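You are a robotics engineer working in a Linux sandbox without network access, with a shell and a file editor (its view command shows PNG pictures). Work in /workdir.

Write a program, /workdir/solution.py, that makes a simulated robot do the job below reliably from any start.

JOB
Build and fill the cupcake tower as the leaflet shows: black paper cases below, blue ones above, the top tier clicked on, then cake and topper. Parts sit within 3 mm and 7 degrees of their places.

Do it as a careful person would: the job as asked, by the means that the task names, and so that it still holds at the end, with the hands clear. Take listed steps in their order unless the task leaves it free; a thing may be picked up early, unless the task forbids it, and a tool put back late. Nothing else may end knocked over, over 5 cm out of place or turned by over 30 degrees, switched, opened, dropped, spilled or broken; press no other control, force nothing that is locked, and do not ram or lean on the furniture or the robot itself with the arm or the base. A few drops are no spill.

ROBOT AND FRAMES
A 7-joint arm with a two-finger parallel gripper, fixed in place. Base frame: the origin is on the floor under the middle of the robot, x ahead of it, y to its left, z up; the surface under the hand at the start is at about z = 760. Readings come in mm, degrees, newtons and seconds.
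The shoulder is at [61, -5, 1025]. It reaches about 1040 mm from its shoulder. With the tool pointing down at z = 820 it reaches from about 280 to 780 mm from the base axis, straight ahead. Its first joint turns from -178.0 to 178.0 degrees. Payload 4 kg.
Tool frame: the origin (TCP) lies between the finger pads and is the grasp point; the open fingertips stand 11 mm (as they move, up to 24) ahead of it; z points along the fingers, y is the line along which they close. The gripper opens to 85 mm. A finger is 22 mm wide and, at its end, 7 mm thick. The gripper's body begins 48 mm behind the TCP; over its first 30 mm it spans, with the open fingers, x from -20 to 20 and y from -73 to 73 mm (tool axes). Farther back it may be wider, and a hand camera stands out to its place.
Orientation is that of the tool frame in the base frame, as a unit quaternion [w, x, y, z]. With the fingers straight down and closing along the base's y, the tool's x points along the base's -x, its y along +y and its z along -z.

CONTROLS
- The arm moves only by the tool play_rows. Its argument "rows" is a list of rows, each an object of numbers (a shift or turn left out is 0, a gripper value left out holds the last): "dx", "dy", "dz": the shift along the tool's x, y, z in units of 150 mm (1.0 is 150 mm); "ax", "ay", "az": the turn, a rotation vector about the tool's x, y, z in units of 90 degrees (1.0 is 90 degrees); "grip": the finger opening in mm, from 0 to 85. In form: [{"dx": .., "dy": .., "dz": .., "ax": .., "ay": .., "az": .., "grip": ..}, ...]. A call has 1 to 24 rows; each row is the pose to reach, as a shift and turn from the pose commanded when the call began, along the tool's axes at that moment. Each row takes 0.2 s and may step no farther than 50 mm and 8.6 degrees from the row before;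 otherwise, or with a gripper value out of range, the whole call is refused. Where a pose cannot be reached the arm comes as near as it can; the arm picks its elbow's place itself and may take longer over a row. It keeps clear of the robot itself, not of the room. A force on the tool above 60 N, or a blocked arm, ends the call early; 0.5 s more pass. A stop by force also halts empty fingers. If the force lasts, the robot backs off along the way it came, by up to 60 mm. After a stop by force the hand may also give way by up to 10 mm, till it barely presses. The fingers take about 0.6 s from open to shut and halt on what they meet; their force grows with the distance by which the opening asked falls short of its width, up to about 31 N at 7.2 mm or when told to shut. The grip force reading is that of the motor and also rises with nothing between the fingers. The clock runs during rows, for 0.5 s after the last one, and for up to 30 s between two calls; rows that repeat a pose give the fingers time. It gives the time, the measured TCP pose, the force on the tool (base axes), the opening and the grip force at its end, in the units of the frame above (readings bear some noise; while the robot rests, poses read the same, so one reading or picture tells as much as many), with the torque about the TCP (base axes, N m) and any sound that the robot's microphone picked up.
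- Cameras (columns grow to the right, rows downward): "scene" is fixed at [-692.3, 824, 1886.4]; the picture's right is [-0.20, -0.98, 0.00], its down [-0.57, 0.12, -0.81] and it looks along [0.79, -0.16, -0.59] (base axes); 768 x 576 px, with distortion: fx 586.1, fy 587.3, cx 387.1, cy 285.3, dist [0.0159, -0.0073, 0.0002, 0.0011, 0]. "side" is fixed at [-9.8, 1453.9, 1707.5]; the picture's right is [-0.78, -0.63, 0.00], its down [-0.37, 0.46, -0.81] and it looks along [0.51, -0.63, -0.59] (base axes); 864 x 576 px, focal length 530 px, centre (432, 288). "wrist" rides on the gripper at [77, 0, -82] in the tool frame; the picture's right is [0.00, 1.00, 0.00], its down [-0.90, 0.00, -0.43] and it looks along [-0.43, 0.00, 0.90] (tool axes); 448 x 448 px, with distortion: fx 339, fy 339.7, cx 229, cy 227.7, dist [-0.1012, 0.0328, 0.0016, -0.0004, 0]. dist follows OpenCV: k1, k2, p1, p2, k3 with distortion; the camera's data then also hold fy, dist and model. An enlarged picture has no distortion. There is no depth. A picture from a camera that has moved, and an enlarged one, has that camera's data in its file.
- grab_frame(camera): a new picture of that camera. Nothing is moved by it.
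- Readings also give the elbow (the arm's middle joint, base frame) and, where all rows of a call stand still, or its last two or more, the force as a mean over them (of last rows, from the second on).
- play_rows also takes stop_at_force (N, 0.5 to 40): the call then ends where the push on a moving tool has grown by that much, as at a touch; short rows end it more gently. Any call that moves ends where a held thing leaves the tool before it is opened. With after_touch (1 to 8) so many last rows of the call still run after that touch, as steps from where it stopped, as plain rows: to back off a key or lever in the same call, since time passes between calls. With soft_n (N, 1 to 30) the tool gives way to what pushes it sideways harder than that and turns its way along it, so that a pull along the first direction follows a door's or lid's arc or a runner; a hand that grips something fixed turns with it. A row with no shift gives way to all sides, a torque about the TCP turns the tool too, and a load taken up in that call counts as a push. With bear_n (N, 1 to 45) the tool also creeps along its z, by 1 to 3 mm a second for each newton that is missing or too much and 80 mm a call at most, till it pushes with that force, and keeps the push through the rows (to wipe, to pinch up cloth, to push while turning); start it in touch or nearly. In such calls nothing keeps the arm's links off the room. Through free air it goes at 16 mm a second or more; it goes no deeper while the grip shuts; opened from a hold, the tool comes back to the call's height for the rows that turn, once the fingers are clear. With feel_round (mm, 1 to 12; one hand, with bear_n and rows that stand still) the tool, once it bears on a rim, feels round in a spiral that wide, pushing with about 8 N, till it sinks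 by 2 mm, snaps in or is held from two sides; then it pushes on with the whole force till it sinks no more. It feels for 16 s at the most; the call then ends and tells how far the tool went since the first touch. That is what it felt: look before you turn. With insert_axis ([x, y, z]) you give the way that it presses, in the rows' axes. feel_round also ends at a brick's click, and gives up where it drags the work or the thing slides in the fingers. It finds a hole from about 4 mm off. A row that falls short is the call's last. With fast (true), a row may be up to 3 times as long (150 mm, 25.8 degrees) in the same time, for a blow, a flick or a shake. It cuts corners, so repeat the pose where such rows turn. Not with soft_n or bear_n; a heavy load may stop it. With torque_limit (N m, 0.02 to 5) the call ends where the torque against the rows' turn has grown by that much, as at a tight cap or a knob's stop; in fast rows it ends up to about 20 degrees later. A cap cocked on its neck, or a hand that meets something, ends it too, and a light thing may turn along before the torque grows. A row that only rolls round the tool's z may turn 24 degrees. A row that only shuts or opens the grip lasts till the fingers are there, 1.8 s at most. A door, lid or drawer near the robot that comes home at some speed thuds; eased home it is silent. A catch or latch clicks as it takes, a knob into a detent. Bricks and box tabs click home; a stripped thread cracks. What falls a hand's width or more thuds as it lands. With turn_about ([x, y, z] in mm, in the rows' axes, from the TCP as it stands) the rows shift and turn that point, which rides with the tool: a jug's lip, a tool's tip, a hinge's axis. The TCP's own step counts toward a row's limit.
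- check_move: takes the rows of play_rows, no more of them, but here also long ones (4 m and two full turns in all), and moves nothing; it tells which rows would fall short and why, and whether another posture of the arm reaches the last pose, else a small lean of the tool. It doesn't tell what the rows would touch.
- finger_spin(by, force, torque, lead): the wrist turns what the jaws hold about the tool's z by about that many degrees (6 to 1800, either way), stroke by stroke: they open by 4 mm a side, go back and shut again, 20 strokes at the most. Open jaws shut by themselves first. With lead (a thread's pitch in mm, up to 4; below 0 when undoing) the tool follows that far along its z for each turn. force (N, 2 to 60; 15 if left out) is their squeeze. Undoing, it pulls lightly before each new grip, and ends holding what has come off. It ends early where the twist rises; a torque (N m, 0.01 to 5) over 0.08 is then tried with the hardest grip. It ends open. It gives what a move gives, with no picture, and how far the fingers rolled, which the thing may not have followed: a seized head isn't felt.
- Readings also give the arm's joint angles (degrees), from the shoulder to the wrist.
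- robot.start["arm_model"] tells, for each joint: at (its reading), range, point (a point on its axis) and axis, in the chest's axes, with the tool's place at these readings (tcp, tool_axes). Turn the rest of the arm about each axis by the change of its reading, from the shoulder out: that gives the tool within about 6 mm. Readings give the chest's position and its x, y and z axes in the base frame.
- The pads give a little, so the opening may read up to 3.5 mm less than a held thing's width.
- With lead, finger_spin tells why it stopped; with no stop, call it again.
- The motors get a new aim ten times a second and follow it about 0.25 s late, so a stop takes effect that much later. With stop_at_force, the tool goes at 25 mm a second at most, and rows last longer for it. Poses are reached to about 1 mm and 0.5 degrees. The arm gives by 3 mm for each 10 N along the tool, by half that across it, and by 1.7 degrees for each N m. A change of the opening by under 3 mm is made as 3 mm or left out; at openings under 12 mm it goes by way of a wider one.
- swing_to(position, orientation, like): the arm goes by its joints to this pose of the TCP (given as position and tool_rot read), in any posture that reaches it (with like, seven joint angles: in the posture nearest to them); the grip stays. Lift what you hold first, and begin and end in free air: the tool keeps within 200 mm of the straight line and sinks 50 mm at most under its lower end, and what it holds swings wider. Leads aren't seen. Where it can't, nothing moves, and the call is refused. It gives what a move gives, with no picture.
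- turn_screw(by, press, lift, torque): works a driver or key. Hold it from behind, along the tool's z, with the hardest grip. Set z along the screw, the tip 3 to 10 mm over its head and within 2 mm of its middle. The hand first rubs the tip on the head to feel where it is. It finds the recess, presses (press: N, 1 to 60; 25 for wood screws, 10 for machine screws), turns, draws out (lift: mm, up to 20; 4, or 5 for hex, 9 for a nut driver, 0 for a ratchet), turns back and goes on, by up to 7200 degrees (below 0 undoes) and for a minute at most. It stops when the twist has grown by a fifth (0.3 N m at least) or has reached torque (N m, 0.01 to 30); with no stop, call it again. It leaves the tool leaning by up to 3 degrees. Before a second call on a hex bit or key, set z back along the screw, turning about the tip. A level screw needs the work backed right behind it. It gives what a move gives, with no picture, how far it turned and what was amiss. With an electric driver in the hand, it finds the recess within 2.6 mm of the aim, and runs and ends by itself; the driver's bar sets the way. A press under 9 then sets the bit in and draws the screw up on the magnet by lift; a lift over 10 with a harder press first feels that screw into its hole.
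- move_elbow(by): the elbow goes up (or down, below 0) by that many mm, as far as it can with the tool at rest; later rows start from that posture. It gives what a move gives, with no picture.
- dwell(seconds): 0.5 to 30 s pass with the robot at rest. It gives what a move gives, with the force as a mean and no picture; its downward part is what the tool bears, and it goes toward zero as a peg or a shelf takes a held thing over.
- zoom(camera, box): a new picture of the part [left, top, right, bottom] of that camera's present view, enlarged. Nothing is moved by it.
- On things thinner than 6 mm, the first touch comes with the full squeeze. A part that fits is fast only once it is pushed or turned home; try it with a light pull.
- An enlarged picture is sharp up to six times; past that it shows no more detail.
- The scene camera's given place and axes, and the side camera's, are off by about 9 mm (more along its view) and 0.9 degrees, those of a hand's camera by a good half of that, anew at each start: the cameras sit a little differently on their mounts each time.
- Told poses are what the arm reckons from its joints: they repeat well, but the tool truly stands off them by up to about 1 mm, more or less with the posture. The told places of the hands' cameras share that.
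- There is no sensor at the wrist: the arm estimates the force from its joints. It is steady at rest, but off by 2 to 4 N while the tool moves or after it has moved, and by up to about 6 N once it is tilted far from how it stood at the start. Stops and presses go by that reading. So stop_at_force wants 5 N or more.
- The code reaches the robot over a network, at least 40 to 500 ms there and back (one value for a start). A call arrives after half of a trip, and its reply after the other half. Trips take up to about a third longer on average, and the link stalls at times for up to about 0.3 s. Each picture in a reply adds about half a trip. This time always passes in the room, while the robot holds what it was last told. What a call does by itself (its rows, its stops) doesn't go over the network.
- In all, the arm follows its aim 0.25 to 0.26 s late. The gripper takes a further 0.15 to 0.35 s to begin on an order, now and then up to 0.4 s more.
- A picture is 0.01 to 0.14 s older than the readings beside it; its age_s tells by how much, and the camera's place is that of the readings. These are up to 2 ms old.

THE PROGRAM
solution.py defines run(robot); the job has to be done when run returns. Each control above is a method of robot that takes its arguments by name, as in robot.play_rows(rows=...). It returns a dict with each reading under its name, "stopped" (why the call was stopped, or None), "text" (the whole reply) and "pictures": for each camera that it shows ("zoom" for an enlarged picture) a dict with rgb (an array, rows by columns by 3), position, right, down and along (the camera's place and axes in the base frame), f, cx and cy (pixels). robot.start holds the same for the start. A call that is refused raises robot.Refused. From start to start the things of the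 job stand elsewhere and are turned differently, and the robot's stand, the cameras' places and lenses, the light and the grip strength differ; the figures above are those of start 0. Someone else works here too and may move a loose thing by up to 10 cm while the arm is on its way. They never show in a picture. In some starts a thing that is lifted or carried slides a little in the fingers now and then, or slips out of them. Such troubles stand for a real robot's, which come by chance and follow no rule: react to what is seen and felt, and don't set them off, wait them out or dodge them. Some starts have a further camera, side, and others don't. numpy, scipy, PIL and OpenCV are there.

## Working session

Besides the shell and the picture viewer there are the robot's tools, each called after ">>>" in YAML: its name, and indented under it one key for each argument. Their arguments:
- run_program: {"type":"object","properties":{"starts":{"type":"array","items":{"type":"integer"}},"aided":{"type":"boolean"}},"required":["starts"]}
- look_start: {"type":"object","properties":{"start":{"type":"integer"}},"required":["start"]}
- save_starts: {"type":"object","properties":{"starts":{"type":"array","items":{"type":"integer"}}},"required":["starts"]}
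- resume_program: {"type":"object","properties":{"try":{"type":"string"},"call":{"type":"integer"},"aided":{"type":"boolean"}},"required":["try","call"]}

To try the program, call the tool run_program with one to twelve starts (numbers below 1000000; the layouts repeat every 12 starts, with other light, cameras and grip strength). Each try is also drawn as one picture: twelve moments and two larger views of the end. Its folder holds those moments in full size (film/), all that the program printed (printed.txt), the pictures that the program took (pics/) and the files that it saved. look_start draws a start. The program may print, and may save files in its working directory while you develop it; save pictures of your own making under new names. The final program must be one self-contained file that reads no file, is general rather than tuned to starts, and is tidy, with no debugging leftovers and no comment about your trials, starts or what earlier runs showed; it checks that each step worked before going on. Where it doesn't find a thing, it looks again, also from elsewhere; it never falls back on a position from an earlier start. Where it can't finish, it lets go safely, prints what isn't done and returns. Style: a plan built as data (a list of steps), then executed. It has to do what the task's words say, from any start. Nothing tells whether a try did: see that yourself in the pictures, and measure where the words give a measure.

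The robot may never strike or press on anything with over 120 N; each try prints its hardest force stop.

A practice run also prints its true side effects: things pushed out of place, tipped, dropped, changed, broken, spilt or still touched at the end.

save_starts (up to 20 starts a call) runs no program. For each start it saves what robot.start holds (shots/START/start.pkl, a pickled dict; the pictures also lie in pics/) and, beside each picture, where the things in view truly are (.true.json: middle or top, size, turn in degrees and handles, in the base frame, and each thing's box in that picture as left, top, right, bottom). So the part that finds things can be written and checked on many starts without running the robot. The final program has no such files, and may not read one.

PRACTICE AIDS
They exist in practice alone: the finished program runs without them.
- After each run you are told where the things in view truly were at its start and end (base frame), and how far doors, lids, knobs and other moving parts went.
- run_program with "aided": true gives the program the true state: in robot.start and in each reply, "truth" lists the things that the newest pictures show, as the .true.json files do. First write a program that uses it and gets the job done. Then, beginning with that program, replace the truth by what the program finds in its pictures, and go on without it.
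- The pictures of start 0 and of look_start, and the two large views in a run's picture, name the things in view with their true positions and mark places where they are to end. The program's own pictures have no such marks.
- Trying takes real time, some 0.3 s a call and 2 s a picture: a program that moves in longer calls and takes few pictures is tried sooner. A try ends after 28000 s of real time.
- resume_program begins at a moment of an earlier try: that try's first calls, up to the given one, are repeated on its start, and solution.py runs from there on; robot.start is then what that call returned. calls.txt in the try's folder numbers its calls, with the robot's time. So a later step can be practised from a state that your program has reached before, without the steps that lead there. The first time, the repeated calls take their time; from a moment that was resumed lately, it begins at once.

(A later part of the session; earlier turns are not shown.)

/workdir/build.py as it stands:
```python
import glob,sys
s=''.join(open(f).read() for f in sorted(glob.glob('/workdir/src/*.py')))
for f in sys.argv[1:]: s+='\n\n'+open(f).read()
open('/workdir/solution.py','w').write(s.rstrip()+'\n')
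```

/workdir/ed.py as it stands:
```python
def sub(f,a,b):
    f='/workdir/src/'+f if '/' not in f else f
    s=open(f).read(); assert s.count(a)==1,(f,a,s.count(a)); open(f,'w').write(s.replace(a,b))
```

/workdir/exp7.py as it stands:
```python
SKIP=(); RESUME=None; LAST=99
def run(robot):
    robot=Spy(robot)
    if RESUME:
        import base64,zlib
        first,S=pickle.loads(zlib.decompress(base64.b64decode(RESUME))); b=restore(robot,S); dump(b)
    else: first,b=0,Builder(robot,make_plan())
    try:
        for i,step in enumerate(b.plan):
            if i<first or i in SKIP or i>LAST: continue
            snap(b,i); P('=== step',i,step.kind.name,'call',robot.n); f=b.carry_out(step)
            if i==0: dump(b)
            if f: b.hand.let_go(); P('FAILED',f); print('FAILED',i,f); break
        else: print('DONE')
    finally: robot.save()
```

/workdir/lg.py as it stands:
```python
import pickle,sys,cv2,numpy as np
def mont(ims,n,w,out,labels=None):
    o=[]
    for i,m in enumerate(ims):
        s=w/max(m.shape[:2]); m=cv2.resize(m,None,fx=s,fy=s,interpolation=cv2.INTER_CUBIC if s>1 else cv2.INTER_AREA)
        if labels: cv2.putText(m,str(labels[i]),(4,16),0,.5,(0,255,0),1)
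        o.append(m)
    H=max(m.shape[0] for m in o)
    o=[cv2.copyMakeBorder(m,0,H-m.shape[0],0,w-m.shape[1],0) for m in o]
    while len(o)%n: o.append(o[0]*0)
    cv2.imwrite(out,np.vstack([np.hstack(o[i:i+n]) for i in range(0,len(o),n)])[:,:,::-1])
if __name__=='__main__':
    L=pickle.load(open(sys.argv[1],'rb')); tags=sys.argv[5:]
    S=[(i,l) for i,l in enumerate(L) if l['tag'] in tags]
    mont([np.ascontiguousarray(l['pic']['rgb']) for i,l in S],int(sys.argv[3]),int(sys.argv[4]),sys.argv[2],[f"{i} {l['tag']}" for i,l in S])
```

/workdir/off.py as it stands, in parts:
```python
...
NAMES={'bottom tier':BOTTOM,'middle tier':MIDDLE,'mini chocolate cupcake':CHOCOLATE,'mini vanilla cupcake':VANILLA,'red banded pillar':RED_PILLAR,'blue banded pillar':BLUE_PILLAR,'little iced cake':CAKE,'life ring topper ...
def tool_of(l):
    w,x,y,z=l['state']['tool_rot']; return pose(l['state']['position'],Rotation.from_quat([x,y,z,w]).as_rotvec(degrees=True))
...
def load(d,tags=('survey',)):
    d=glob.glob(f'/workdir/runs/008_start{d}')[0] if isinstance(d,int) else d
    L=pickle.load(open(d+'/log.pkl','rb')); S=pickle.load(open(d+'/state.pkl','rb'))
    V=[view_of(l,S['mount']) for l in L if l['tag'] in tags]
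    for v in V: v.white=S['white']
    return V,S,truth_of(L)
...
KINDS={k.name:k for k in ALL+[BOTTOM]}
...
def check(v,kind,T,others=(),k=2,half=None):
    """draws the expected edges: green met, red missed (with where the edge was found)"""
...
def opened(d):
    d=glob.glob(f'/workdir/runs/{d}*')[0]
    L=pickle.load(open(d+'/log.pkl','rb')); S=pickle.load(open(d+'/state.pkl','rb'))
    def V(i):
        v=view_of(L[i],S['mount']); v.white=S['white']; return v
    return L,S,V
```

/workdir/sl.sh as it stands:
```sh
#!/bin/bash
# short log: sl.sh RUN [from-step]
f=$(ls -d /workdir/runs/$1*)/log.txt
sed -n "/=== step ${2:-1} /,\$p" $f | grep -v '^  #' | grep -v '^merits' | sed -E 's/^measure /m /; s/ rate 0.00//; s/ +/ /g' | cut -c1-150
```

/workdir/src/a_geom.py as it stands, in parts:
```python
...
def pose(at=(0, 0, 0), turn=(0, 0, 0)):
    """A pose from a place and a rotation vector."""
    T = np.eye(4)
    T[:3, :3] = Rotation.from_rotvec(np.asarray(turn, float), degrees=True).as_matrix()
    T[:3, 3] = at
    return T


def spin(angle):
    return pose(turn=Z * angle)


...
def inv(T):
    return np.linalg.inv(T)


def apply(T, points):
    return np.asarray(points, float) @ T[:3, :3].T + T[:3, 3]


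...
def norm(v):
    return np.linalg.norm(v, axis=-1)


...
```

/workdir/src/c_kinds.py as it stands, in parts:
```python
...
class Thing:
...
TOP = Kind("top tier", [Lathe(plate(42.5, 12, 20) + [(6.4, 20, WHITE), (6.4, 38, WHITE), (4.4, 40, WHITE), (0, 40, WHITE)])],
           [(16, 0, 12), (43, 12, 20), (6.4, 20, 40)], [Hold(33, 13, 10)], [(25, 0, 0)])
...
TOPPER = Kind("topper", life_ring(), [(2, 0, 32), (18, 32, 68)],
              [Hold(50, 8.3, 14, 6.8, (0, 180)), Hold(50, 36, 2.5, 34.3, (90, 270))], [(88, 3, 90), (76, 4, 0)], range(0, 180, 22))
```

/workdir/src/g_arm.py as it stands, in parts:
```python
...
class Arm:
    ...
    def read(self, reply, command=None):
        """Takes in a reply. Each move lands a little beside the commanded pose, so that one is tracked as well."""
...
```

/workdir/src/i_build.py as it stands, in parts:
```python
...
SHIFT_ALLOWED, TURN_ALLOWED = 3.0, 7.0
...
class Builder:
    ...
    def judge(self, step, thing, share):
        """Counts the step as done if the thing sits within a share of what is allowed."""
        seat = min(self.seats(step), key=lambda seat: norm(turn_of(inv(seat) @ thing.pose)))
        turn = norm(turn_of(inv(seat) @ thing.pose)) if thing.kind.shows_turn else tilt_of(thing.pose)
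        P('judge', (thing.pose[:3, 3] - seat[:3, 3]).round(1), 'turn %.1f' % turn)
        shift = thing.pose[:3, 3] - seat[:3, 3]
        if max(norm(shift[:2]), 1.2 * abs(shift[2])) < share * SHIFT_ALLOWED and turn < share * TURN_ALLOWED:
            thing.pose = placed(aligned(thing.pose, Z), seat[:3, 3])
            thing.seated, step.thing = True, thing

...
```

```bash
cd /workdir
cat > /tmp/e.py <<'EOF'
from ed import sub
sub('src/i_build.py','and turn < share * TURN_ALLOWED:','and turn < TURN_ALLOWED - .5:')
EOF
python3 /tmp/e.py; python3 build.py dev.py exp7.py
```

```text
(no output)
```

>>> run_program:
  starts: [38,41,44]
  aided: true

```text
start 38: the program ran to its end; ended at 1004 s after 517 calls; force stops 0; side effects: none; picture: runs/028_start38/film.png
truly, at the start (base frame, mm): bottom tier middle [492.0, 411.0, 784.0], turned -43.0 degrees; mini chocolate cupcake middle [177.0, 581.0, 793.0], turned -140.0 degrees; mini chocolate cupcake middle [329.0, 623.0, 793.0], turned 144.0 degrees; mini chocolate cupcake middle [227.0, 642.0, 793.0], turned -76.0 degrees; mini chocolate cupcake middle [369.0, 539.0, 793.0], turned 13.0 degrees; mini chocolate cupcake middle [75.0, 629.0, 793.0], turned 81.0 degrees; mini chocolate cupcake middle [227.0, 535.0, 793.0], turned -35.0 degrees; mini vanilla cupcake middle [281.0, 696.0, 793.0], turned -68.0 degrees; mini vanilla cupcake middle [146.0, 788.0, 781.0], turned 88.0 degrees; mini vanilla cupcake middle [123.0, 701.0, 793.0], turned -157.0 degrees; mini vanilla cupcake middle [323.0, 470.0, 793.0], turned -29.0 degrees; red banded pillar middle [541.0, 192.0, 806.0], turned 51.0 degrees; blue banded pillar middle [605.0, 123.0, 804.0], turned -48.0 degrees; middle tier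 middle [685.0, 220.0, 787.0], turned -48.0 degrees; little iced cake middle [695.0, 78.0, 791.0], turned -48.0 degrees; life ring topper middle [724.0, 5.0, 804.0], turned -48.0 degrees
truly, at the end (base frame, mm): bottom tier middle [492.0, 411.0, 784.0], turned -43.0 degrees; mini chocolate cupcake middle [420.0, 390.0, 807.0], turned -46.0 degrees; mini chocolate cupcake middle [548.0, 360.0, 807.0], turned -42.0 degrees; mini chocolate cupcake middle [475.0, 338.0, 807.0], turned -43.0 degrees; mini chocolate cupcake middle [437.0, 464.0, 807.0], turned -43.0 degrees; mini chocolate cupcake middle [565.0, 434.0, 807.0], turned -43.0 degrees; mini chocolate cupcake middle [509.0, 486.0, 807.0], turned -45.0 degrees; mini vanilla cupcake middle [493.0, 360.0, 887.0], turned -44.0 degrees; mini vanilla cupcake middle [544.0, 413.0, 887.0], turned -44.0 degrees; mini vanilla cupcake middle [440.0, 414.0, 887.0], turned -41.0 degrees; mini vanilla cupcake middle [492.0, 463.0, 887.0], turned -42.0 degrees; red banded pillar middle [492.0, 412.0, 833.0], turned 137.0 degrees; blue banded pillar middle [492.0, 412.0, 917.0], turned -136.0 degrees; middle tier middle [492.0, 412.0, 876.0], turned -45.0 degrees; little iced cake middle [492.0, 413.0, 986.0], turned -45.0 degrees; life ring topper middle [494.0, 413.0, 1023.0], turned -43.0 degrees
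DONE

start 41: the program ran to its end; ended at 862 s after 436 calls; force stops 0; side effects: none; picture: runs/028_start41/film.png
truly, at the start (base frame, mm): bottom tier middle [388.0, 460.0, 784.0], turned -51.0 degrees; mini chocolate cupcake middle [-22.0, 694.0, 793.0], turned -89.0 degrees; mini chocolate cupcake middle [205.0, 669.0, 793.0], turned -44.0 degrees; mini chocolate cupcake middle [79.0, 642.0, 793.0], turned 56.0 degrees; mini chocolate cupcake middle [199.0, 551.0, 793.0], turned -178.0 degrees; mini chocolate cupcake middle [46.0, 729.0, 793.0], turned -61.0 degrees; mini chocolate cupcake middle [95.0, 564.0, 793.0], turned -36.0 degrees; mini vanilla cupcake middle [152.0, 724.0, 793.0], turned -69.0 degrees; mini vanilla cupcake middle [21.0, 599.0, 793.0], turned 67.0 degrees; mini vanilla cupcake middle [150.0, 616.0, 793.0], turned -65.0 degrees; mini vanilla cupcake middle [142.0, 498.0, 793.0], turned 70.0 degrees; red banded pillar middle [493.0, 157.0, 806.0], turned 129.0 degrees; blue banded pillar middle [627.0, 172.0, 804.0], turned -100.0 degrees; middle tier middle [553.0, 279.0, 787.0], turned -45.0 degrees; little iced cake middle [412.0, 227.0, 791.0], turned 49.0 degrees; life ring topper middle [605.0, 67.0, 804.0], turned -45.0 degrees
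truly, at the end (base frame, mm): bottom tier middle [388.0, 460.0, 784.0], turned -51.0 degrees; mini chocolate cupcake middle [313.0, 448.0, 807.0], turned -50.0 degrees; mini chocolate cupcake middle [414.0, 532.0, 807.0], turned -51.0 degrees; mini chocolate cupcake middle [436.0, 402.0, 807.0], turned -51.0 degrees; mini chocolate cupcake middle [463.0, 474.0, 807.0], turned -51.0 degrees; mini chocolate cupcake middle [361.0, 390.0, 807.0], turned -49.0 degrees; mini chocolate cupcake middle [340.0, 519.0, 807.0], turned -50.0 degrees; mini vanilla cupcake middle [439.0, 456.0, 887.0], turned -50.0 degrees; mini vanilla cupcake middle [394.0, 512.0, 887.0], turned -49.0 degrees; mini vanilla cupcake middle [338.0, 466.0, 887.0], turned -50.0 degrees; mini vanilla cupcake middle [384.0, 409.0, 887.0], turned -50.0 degrees; red banded pillar middle [388.0, 460.0, 833.0], turned -141.0 degrees; blue banded pillar middle [388.0, 461.0, 917.0], turned -49.0 degrees; middle tier middle [389.0, 461.0, 876.0], turned -51.0 degrees; little iced cake middle [388.0, 461.0, 986.0], turned 43.0 degrees; life ring topper middle [386.0, 461.0, 1023.0], turned -50.0 degrees
DONE

start 44: the program ran to its end; ended at 1606 s after 787 calls; force stops 0; side effects: none; picture: runs/028_start44/film.png
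truly, at the start (base frame, mm): bottom tier middle [444.0, 476.0, 784.0], turned -47.0 degrees; mini chocolate cupcake middle [192.0, 785.0, 793.0], turned -80.0 degrees; mini chocolate cupcake middle [300.0, 678.0, 793.0], turned -43.0 degrees; mini chocolate cupcake middle [184.0, 667.0, 793.0], turned -110.0 degrees; mini chocolate cupcake middle [298.0, 557.0, 793.0], turned 45.0 degrees; mini chocolate cupcake middle [65.0, 687.0, 793.0], turned 47.0 degrees; mini chocolate cupcake middle [140.0, 564.0, 793.0], turned -72.0 degrees; mini vanilla cupcake middle [246.0, 731.0, 793.0], turned -68.0 degrees; mini vanilla cupcake middle [138.0, 731.0, 793.0], turned -31.0 degrees; mini vanilla cupcake middle [246.0, 624.0, 793.0], turned -64.0 degrees; mini vanilla cupcake middle [246.0, 516.0, 793.0], turned -27.0 degrees; red banded pillar middle [566.0, 144.0, 806.0], turned -87.0 degrees; blue banded pillar middle [757.0, 61.0, 776.0], turned -134.0 degrees; middle tier middle [599.0, 295.0, 787.0], turned -45.0 degrees; little iced cake middle [648.0, 155.0, 791.0], turned 134.0 degrees; life ring topper middle [650.0, 83.0, 804.0], turned -45.0 degrees
truly, at the end (base frame, mm): bottom tier middle [444.0, 476.0, 784.0], turned -47.0 degrees; mini chocolate cupcake middle [421.0, 404.0, 807.0], turned -47.0 degrees; mini chocolate cupcake middle [371.0, 460.0, 807.0], turned -48.0 degrees; mini chocolate cupcake middle [393.0, 532.0, 807.0], turned -47.0 degrees; mini chocolate cupcake middle [496.0, 421.0, 807.0], turned -47.0 degrees; mini chocolate cupcake middle [519.0, 493.0, 807.0], turned -48.0 degrees; mini chocolate cupcake middle [468.0, 549.0, 807.0], turned -47.0 degrees; mini vanilla cupcake middle [497.0, 476.0, 887.0], turned -48.0 degrees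; mini vanilla cupcake middle [445.0, 425.0, 887.0], turned -49.0 degrees; mini vanilla cupcake middle [394.0, 477.0, 887.0], turned -47.0 degrees; mini vanilla cupcake middle [446.0, 529.0, 887.0], turned -47.0 degrees; red banded pillar middle [445.0, 476.0, 833.0], turned -47.0 degrees; blue banded pillar middle [446.0, 476.0, 917.0], turned -46.0 degrees; middle tier middle [445.0, 476.0, 876.0], turned -46.0 degrees; little iced cake middle [446.0, 476.0, 986.0], turned 131.0 degrees; life ring topper middle [647.0, 83.0, 804.0], turned -40.0 degrees
FAILED 16 the topper has slipped
```

```bash
cd /workdir; cat > tr.sh <<'EOF'
#!/bin/bash
# troubles and oddities of a run: tr.sh RUN
for d in /workdir/runs/$1*; do echo "## $(basename $d): $(cat $d/printed.txt | tail -1)"
awk '/^=== step/{s=$3; c=$NF} /TROUBLE|FAILED/{print "  s" s "@" c, $0} /^judge/{n[s]++; if(n[s]>1) print "  s" s, "again", $0} /^dragged/{printf "  s%s dragged %.1f\n", s, $2}' $d/log.txt | cut -c1-130 | uniq -c | sed -E 's/^ +1 //; s/^ +//'
done
EOF
chmod +x tr.sh; ./tr.sh 028; ./sl.sh 028_start44 16 | head -40
```

```text
## 028_start38: DONE
s9 dragged 0.9
s10 again judge [ 0.5 -1.8  1. ] turn 0.6
s15@427 TROUBLE the cake is no longer where it was
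## 028_start41: DONE
s3 again judge [ 0.1  0.4 -0.3] turn 2.4
s9 dragged 0.0
## 028_start44: FAILED 16 the topper has slipped
s5@128 TROUBLE the cupcake in a black case is no longer where it was
s9 dragged 7.4
s9 again judge [-0.   0.1  0.8] turn 0.5
s13 again judge [ 0.3 -0.8  0.9] turn 1.0
2   s16@479 TROUBLE the topper has slipped
s16@479 TROUBLE the topper can't be brought to its place
3   s16@479 TROUBLE the topper has slipped
s16@479 FAILED the topper has slipped
=== step 16 topper call 479
m topper [651.1 82.6 769.8] y135.0 t3.3 d [-1.6 -0.2 0.1] [-0.9 0.2 -1.7] met 0.75 rate 0.95
m topper [651.4 82.9 769.2] y135.3 t3.0 d [ 0.3 0.3 -0.6] [0.2 0.2 0.3] met 0.90 rate 0.97
load 0 topper [ 9.5 0.8 58.1] y-179.4 t169.8 d [-0. 0.6 -0.7] [-0.3 0.2 0.5] met 0.49
load 0 topper [ 9.3 0.8 58.6] y-179.3 t169.5 d [-0.2 0.6 -0.2] [-0.3 0.5 0.6] met 0.53
load 20 topper [21.1 0.7 58.1] y-179.2 t157.9 d [11.7 0.5 -0.7] [-0.2 12. 0.7] met 0.27
load -20 topper [-9.2 0.2 54.8] y-179.7 t172.8 d [-18.6 -0. -4. ] [ 0. -17.2 0.2] met 0.30
load 40 topper [40.3 -0.1 40.1] y179.9 t130.8 d [ 30.9 -0.2 -18.8] [ 0.1 39.2 -0.3] met 0.37
load -40 topper [-26.8 0. 54.1] y-179.1 t150.1 d [-36.3 -0.1 -4.7] [ 0.2 -39.9 0.7] met 0.40
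load 60 topper [50.2 -0.4 27.6] y179.8 t115.9 d [ 40.7 -0.6 -31.2] [ 0.2 54. -0.5] met 0.24
load -60 topper [-36.6 -0.1 48.5] y-179.4 t137.0 d [-46.1 -0.3 -10.3] [ 0.2 -53.1 0.4] met 0.24
TROUBLE the topper has slipped
load 0 topper [ 9.5 0.9 58.3] y-179.5 t169.8 d [ 0. 0.7 -0.6] [-0.4 0.2 0.4] met 0.50
load 0 topper [ 9.3 0.9 58.6] y-179.2 t169.6 d [-0.2 0.7 -0.2] [-0.3 0.4 0.7] met 0.55
load 20 topper [22.4 0.8 55.2] y-179.0 t156.1 d [12.9 0.6 -3.6] [-0.3 13.9 0.9] met 0.28
load -20 topper [-9.2 0.3 54.9] y-179.9 t172.8 d [-18.7 0.1 -3.9] [ -0.1 -17.3 -0. ] met 0.23
load 40 topper [40.4 0.1 40.2] y-179.9 t130.9 d [ 30.9 -0.1 -18.7] [ 0.1 39.1 -0.2] met 0.36
load -40 topper [-27. -0.2 54.3] y-178.4 t150.0 d [-36.4 -0.4 -4.6] [ 0.4 -40. 1.4] met 0.54
load 60 topper [50.3 -0.2 27.6] y180.0 t116.0 d [ 40.8 -0.4 -31.3] [ 0.1 53.9 -0.2] met 0.27
load -60 topper [-35.9 0.3 48.6] y179.8 t137.4 d [-45.4 0.1 -10.3] [ -0.1 -52.7 -0.3] met 0.31
short 0.43712189732832485
m cake [446.4 475.1 963.8] y-2.6 t0.0 d [ 0.5 -0.7 1.1] [ 0. -0. -0.] met 0.89 rate 0.87
m topper [445.8 475.7 987.6] y-52.4 t0.8 d [-0.6 0.5 -0.2] [-0.2 0.8 -4.8] met 0.21 rate 0.14
m topper [452.7 471. 989.7] y-51.3 t7.8 d [ 6.3 -4.1 1.9] [-5. -6. -3.6] met 0.22 rate 0.14
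m topper [651.6 82.5 769.7] y135.5 t5.2 d [ 0. 0.3 -0.5] [ 0.3 0.1 -0.2] met 0.76 rate 0.94
m topper [651.5 83.1 769.5] y135.9 t5.2 d [-0.1 0.6 -0.2] [0.2 0.1 0.4] met 0.88 rate 0.99
load 0 topper [ 9.3 0.6 58.4] y-180.0 t169.8 d [ 0.3 0.5 -0.9] [-0.4 0.4 0.2] met 0.23
load 0 topper [14.1 1. 56.6] y-178.7 t164.9 d [ 5.2 0.9 -2.6] [-0.5 5.3 1.5] met 0.20
load 20 topper [27.3 1.2 55.1] y-177.9 t150.6 d [18.4 1.2 -4.1] [-0.6 19.7 2.3] met 0.24
load -20 topper [-9. 0.1 61.7] y179.9 t169.4 d [-18. -0. 2.5] [ 0. -20.3 0. ] met 0.21
load 40 topper [45.7 0.5 43.8] y180.0 t129.5 d [ 36.8 0.4 -15.5] [-0.3 40.8 0.3] met 0.22
load -40 topper [-25.5 0.1 52.4] y179.9 t152.7 d [-34.5 0. -6.8] [ -0. -37. -0.] met 0.00
load 60 topper [50.9 -0.1 20. ] y179.3 t108.5 d [ 42. -0.2 -39.2] [ 0.1 61.8 -0.2] met 0.14
load -60 topper [-42. 0.1 40.8] y179.8 t130.6 d [-50.9 -0. -18.4] [ 0. -59.2 0. ] met 0.00
TROUBLE the topper has slipped
load 0 topper [ 9.5 0.8 58. ] y-179.9 t169.5 d [ 0.5 0.7 -1.2] [-0.5 0.7 0.3] met 0.30
load 0 topper [12.7 1. 56.3] y-178.1 t166.4 d [ 3.8 0.9 -3. ] [-0.4 3.8 2.1] met 0.23
load 20 topper [27.4 1.1 54.8] y-178.2 t150.4 d [18.5 1. -4.4] [-0.5 19.8 2. ] met 0.22
load -20 topper [-10.2 0.1 61.4] y-180.0 t168.6 d [-19.1 -0. 2.2] [ 0. -21.1 0.2] met 0.00
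load 40 topper [45.8 0.3 43.3] y179.9 t129.4 d [ 36.9 0.2 -15.9] [-0.1 40.8 0.2] met 0.21
```

```bash
cd /workdir
cat > o37.py <<'EOF'
from off import *
import re
def loads(run,name,first_only=True):
    """(pic, fitted in-hand pose of the near fit, seated things)"""
    L,S,V=opened(run); d=glob.glob(f'runs/{run}*')[0]; sn=pickle.load(open(d+'/snaps.pkl','rb')); lines=open(d+'/log.txt').read().split('\n'); out=[]
    for k,l in enumerate(lines):
        if l.startswith('=== step'): step=int(l.split()[2])
        m=re.search(r'pic (\d+) load',l)
        if m and lines[k+1].startswith('load') and name in lines[k+1]:
            v=[float(x) for x in re.findall(r'-?\d+\.\d*',lines[k+1])]; at,yaw,t=np.array(v[:3]),v[3],v[4]
            h=pose(at)@pose(turn=Y*np.sign(at[0])*(180-t))@spin(yaw)@pose(turn=X*180)
            out.append((int(m[1]),h,[Thing(KINDS[n],T,s) for n,T,s in sn[step]['things'] if s],v[11]))
    return L,V,out
if __name__=='__main__':
    ims=[]
    for run,ks in (('028_start44',(0,2,4)),('028_start38',(0,)),('028_start41',(0,1))):
        L,V,C=loads(run,'topper'); print(run,[(c[0],c[3]) for c in C])
        for k in ks:
            i,h,th,_=C[k]; ims.append(check(V(i),TOPPER,tool_of(L[i])@h,th,k=2,half=36))
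    mont(ims,3,400,'v/a.png')
EOF
python3 o37.py; for r in 38:10 41:3 44:9 44:13; do ./sl.sh 028_start${r%:*} ${r#*:} | awk 'NR>1&&/^===/{exit} {print}' | grep -B2 -m1 ^judge; done
```

```text
028_start44 [(130, 0.49), (131, 0.5), (147, 0.23), (148, 0.3), (164, 0.44), (166, 0.0), (167, 0.45), (168, 0.74), (184, 0.48), (185, 0.46), (201, 0.47), (202, 0.47), (218, 0.51), (220, 0.44), (221, 0.46), (222, 0.49)]
028_start38 [(131, 0.64), (133, 0.7), (134, 0.65)]
028_start41 [(108, 0.68), (110, 0.94), (111, 0.8)]
short -1.1274482757640953
m a blue case [492.1 463.5 866.5] y-44.7 t5.0 d [-0. 0.7 2.9] [ 3.1 3.8 -1.5] met 0.87 rate 0.90
judge [-0. 0.7 2.9] turn 5.2
short -0.39229880816344576
m a black case [463.6 472.4 780.7] y-50.7 t4.2 d [ 1.2 -0.3 -2.4] [-1. -4.1 -0.1] met 0.65 rate 0.82
judge [ 1.2 -0.3 -2.4] turn 4.2
dragged 7.404197667806727
m anded pillar [448.1 475.3 880. ] y42.4 t0.9 d [ 2.9 -0.9 -0.7] [ 0.1 -0.9 0. ] met 0.83 rate 0.85
judge [ 3.5 -0.6 -0.8] turn 0.9
short -0.1676346175723893
m a blue case [496.6 474.6 858.7] y-47.8 t2.4 d [-0.5 -0.9 -3.1] [-2.3 -0.9 -0.2] met 1.00 rate 0.85
judge [-0.5 -0.9 -3.1] turn 2.5
```

View /workdir/v/a.png

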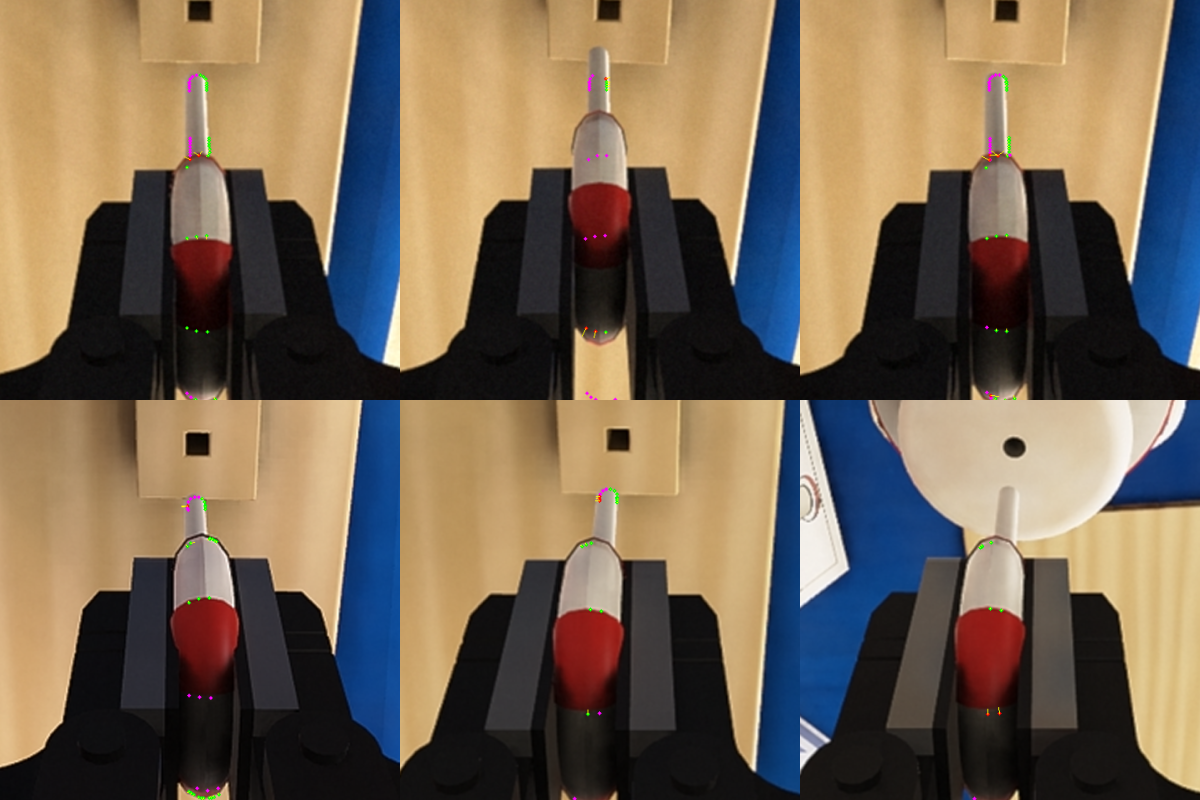

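```bash
cd /workdir; cat > o38.py <<'EOF'
from off import *
import re
np.set_printoptions(suppress=True,linewidth=200,precision=1)
def truth_load(l):
    tl=tool_of(l); c=[t for t in l['truth'] or [] if t['name']!='bottom tier']
    if not c: return None
    t=min(c,key=lambda t:norm(np.array(t['centre'])-apply(tl,Z*25)))
    return t,apply(inv(tl),t['centre'])
if __name__=='__main__':
  for d in sorted(glob.glob(f'runs/{sys.argv[1]}*')):
    L=pickle.load(open(d+'/log.pkl','rb')); lines=open(d+'/log.txt').read().split('\n'); print(d)
    for k,l in enumerate(lines):
        if l.startswith('=== step'): step=int(l.split()[2])
        m=re.search(r'pic (\d+) load',l)
        if not m or not lines[k+1].startswith('load'): continue
        i=int(m[1]); H=[]
        for x in lines[k+1:]:
            if not x.startswith('load'): break
            H.append([float(y) for y in re.findall(r'-?\d+\.\d*|nan',x)])
        kind=[K for n,K in KINDS.items() if n[-12:] in lines[k+1]][0]
        r=truth_load(L[i])
        if r is None or NAMES.get(r[0]['name']) is not kind: 
            if kind is not TOP: print(' s',step,i,'no truth',H[0][11])
            continue
        v=H[0]; prior=np.array(v[:3])-v[5:8]; tilt=180-v[4]
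        mid=prior+pose(turn=Y*np.sign(v[0])*tilt)[:3,2]*-(r[0]['size'][2]/2 if r[0]['tilt']<9 else kind.height/2)
        e=r[1]-mid
        if norm(e)>2.2 or v[11]<.6 or len(H)>2: print(' s',step,i,kind.name[-10:],'true-prior',e,'tilt',r[0]['tilt'],'fits',[(h[11],*np.array(h[5:8])[::2].tolist()) for h in H[:2]],len(H))
EOF
python3 o38.py 028
```

```text
runs/028_start38
 s 6 47 black case true-prior [ 1.4 -0.2  3.1] tilt 2 fits [(0.83, 0.5, 1.5)] 1
 s 9 62 no truth 0.78
 s 10 75  blue case true-prior [ 5.  -0.   0.4] tilt 2 fits [(0.72, 0.5, 1.2), (0.89, 2.7, 1.1)] 2
 s 11 80  blue case true-prior [-0.4  1.3  2.7] tilt 4 fits [(0.75, -0.5, 1.0), (0.93, -0.5, 3.1)] 2
 s 13 92  blue case true-prior [3.7 0.4 1.9] tilt 81 fits [(0.66, -1.1, 1.6), (0.65, -1.4, 1.7)] 2
 s 13 96  blue case true-prior [0.6 0.5 4.9] tilt 15 fits [(0.53, 0.3, -0.9), (0.99, 7.7, 1.2)] 2
 s 13 97  blue case true-prior [1.  0.4 3.3] tilt 2 fits [(0.94, 0.8, 0.3)] 1
 s 15 125 cake true-prior [ 2.4  0.8 -0.3] tilt 0 fits [(0.89, 0.4, -0.2)] 1
 s 16 131 topper true-prior [ 1.2 -1.   0.2] tilt 3 fits [(0.64, 0.8, -1.0), (0.61, 1.0, -1.1)] 8
runs/028_start41
 s 9 67 no truth 0.8
runs/028_start44
 s 8 68 iddle tier true-prior [ 0.6  0.2 -2.1] tilt 0 fits [(0.78, 0.7, -0.7), (0.78, 0.7, -0.7)] 2
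 s 9 75 no truth 0.99
 s 9 77 no truth 1.0
 s 9 85 no truth 0.9
 s 16 130 topper true-prior [-1.  -0.3 -0.9] tilt 4 fits [(0.49, -0.0, -0.7), (0.53, -0.2, -0.2)] 8
 s 16 131 topper true-prior [-1.  -0.3 -1. ] tilt 4 fits [(0.5, 0.0, -0.6), (0.55, -0.2, -0.2)] 8
 s 16 147 topper true-prior [1.8 0.6 8.3] tilt 5 fits [(0.23, 0.3, -0.9), (0.2, 5.2, -2.6)] 8
 s 16 148 topper true-prior [ 2.6 -0.2  7.3] tilt 5 fits [(0.3, 0.5, -1.2), (0.23, 3.8, -3.0)] 8
 s 16 164 topper true-prior [ 0.5 -0.5 -0.8] tilt 5 fits [(0.44, 0.4, 0.4), (0.47, 0.5, 0.5)] 8
 s 16 166 topper true-prior [12.5 -0.3 -1.1] tilt 40 fits [(0.0, -0.1, -0.3)] 1
 s 16 167 topper true-prior [12.3  0.2 -0.5] tilt 42 fits [(0.45, 0.1, 0.1), (0.38, -3.3, 1.8)] 5
 s 16 184 topper true-prior [ 0.4 -0.2 -0.4] tilt 6 fits [(0.48, 0.1, -0.1), (0.47, -0.2, 0.5)] 8
 s 16 185 topper true-prior [ 0.3 -0.3 -0.5] tilt 6 fits [(0.46, 0.1, 0.1), (0.5, -0.2, 0.6)] 8
 s 16 201 topper true-prior [-0.3  0.2 -0.4] tilt 5 fits [(0.47, 0.2, 0.2), (0.51, 0.1, 0.7)] 8
 s 16 202 topper true-prior [ 0.4 -0.5 -0.5] tilt 5 fits [(0.47, 0.2, 0.4), (0.54, 0.1, 1.0)] 8
 s 16 218 topper true-prior [ 0.8 -0.6 -1. ] tilt 5 fits [(0.51, 0.7, 0.6), (0.49, 0.9, 0.8)] 8
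 s 16 220 topper true-prior [-1.2 -1.2 -1.2] tilt 1 fits [(0.44, -0.1, -1.0)] 1
 s 16 221 topper true-prior [-0.1 -1.2 -1.3] tilt 6 fits [(0.46, -0.3, -0.0), (0.47, -0.9, 0.7)] 8
 s 16 222 topper true-prior [ 0.  -1.2 -1.4] tilt 6 fits [(0.49, -0.3, -0.5), (0.52, -1.1, 0.5)] 8
```

```bash
cd /workdir; cat > raw.sh <<'EOF'
#!/bin/bash
# raw.sh RUN 'from-regex' N : compact raw log
f=$(ls -d /workdir/runs/$1*)/log.txt
sed -n "/$2/,\$p" $f | sed -E 's/j \[[^]]*\] //; s/\[.mean force: [^]]*\]//; s/: the force on.*/ FORCE/; s/; the commanded.*//; s/ +/ /g; s/ rate 0.00//; s/.stop_at_force.: //; s/ play / /' | grep -v '^load -\?[2468]0' | cut -c1-120 | head -$3
EOF
chmod +x raw.sh; ./raw.sh 028_start44 'pic 146 ' 8;  ./raw.sh 028_start44 'pic 163 ' 22; ./raw.sh 028_start38 'pic 74 ' 14
```

```text
 #545 pic 146 hover [149, 125, 313, 289]
measure topper [651.5 83.1 769.5] y135.9 t5.2 d [-0.1 0.6 -0.2] [0.2 0.1 0.4] met 0.88 rate 0.99
 #546 2 1093.3 [650.0, 70.8, 883.9] F [-0.1, 0.7, -0.3] o 28.4 0.1 
 #547 5 {7} 1096.2 [647.4, 79.3, 828.8] F [-0.3, -0.4, 0.0] o 28.4 0.2 
 #548 4 g=6.8 1098.2 [647.7, 80.1, 829.2] F [-0.1, 0.2, 0.5] o 8.1 3.0 ']
 #549 4 1099.7 [647.5, 79.6, 857.3] F [-0.2, 0.7, -0.4] o 8.1 3.4 
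 #550 1 1100.6 [647.4, 80.4, 873.4] F [-1.3, 0.1, -1.0] o 8.1 2.7 
 #551 pic 147 load [96, 139, 366, 409]
 #599 pic 163 hover [149, 125, 311, 287]
measure topper [651.2 83.1 769.5] y135.9 t5.0 d [ 0.1 0.7 -0.3] [0.2 0.3 0.5] met 0.87 rate 0.98
 #600 2 1208.5 [651.6, 69.3, 883.5] F [-0.9, 0.4, -0.5] o 28.7 0.1 
 #601 5 {7} 1211.4 [648.2, 79.5, 829.0] F [-0.4, -0.2, 0.8] o 28.7 0.0 
 #602 4 g=6.8 1213.4 [648.1, 79.0, 829.5] F [0.4, 0.5, 1.1] o 8.1 4.8 ']
 #603 4 1215.0 [648.8, 78.9, 857.9] F [-1.5, 0.7, 0.4] o 8.1 4.6 
 #604 1 1215.9 [647.8, 78.5, 874.4] F [-0.2, 0.8, -0.9] o 8.1 5.1 
 #605 pic 164 load [96, 139, 366, 409]
load 0 topper [ 9. 0.8 60. ] y-179.6 t169.7 d [0.4 0.7 0.4] [-0.4 0.4 0.4] met 0.44
load 0 topper [ 9.1 0.8 60.1] y-179.1 t169.6 d [0.5 0.7 0.5] [-0.4 0.5 1. ] met 0.47
 #606 12 1219.6 [649.0, 77.7, 1094.9] F [-0.4, -0.6, -1.1] o 8.1 4.7 
 #607 22 1224.6 [510.7, 348.8, 1096.0] F [-1.2, -0.7, -0.9] o 8.1 4.6 
 #608 10 1227.3 [449.2, 471.6, 1095.5] F [-1.4, -0.8, 0.6] o 8.1 5.0 
 #609 pic 165 base [0, 0, 448, 448]
measure cake [446.4 475.2 964.2] y-2.6 t0.1 d [0. 0. 0.] [ 0. 0. -0.] met nan rate 0.28
 #610 pic 166 load [101, 169, 361, 429]
load 0 topper [-26.6 -0.1 55.5] y-179.3 t150.7 d [-0.1 0. -0.3] [ 0. -0.1 -0. ] met 0.00
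unmoved False [-0. 0. -0.] [-0. -0. 0.]
 #611 move 0 {'by': 200} 1229.7 [449.2, 471.4, 1096.3] F [-1.9, 0.6, 0.1] o 8.1 4.8 ['out of reach, approached as far as
 #612 22 1234.7 [564.6, 240.3, 1094.8] F [-1.1, -0.1, -0.2] o 8.1 5.1 
 #613 15 1238.4 [644.7, 83.4, 1095.5] F [-0.4, -0.1, 0.8] o 8.1 5.3 
 #614 11 1241.2 [643.9, 83.3, 875.9] F [-1.4, 0.0, 0.7] o 8.1 4.9 
 #270 pic 74 hover [149, 127, 325, 303]
measure a blue case [491.3 463.8 866.6] y-43.9 t6.3 d [-0. -0.6 -0.1] [-0.7 0. 0.3] met 1.00 rate 0.85
 #271 2 502.4 [499.0, 458.2, 956.8] F [0.0, 0.6, 1.5] o 64.8 0.1 
 #272 5 {7} 505.2 [494.2, 461.7, 901.9] F [-0.5, 0.2, 0.7] o 64.8 0.1 
 #273 20 g=40.7 510.2 [494.0, 461.7, 901.8] F [-0.4, 0.6, 1.2] o 41.2 1.3 ']
 #274 4 511.6 [493.7, 461.1, 930.0] F [-0.6, 0.8, 1.7] o 41.2 1.0 
 #275 1 512.5 [493.3, 462.0, 928.8] F [-0.5, -0.5, 2.0] o 41.2 1.1 
 #276 pic 75 load [85, 136, 397, 448]
load 0 a blue case [ 0.1 -0.4 36.6] y150.9 t179.1 d [ 0.5 -0.4 1.2] [ 0.3 -1. 0.3] met 0.72
load 0 a blue case [ 2.3 0.4 36.5] y150.2 t178.0 d [2.7 0.5 1.1] [-0.5 1.9 -0.5] met 0.89
 #277 pic 76 base [0, 0, 448, 448]
measure middle tier [491.8 410.5 858.5] y45.3 t0.1 d [-0.6 -0.2 -0.1] [0. 0. 0.1] met 0.85 rate 0.65
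 #278 2 {8} 514.8 [490.0, 462.9, 909.4] F [0.0, 0.0, 0.0] o 41.2 0.9 
 #279 1 {6} 515.9 [492.3, 461.7, 899.5] F [0.0, 1.4, 0.7] o 41.2 1.1 
```

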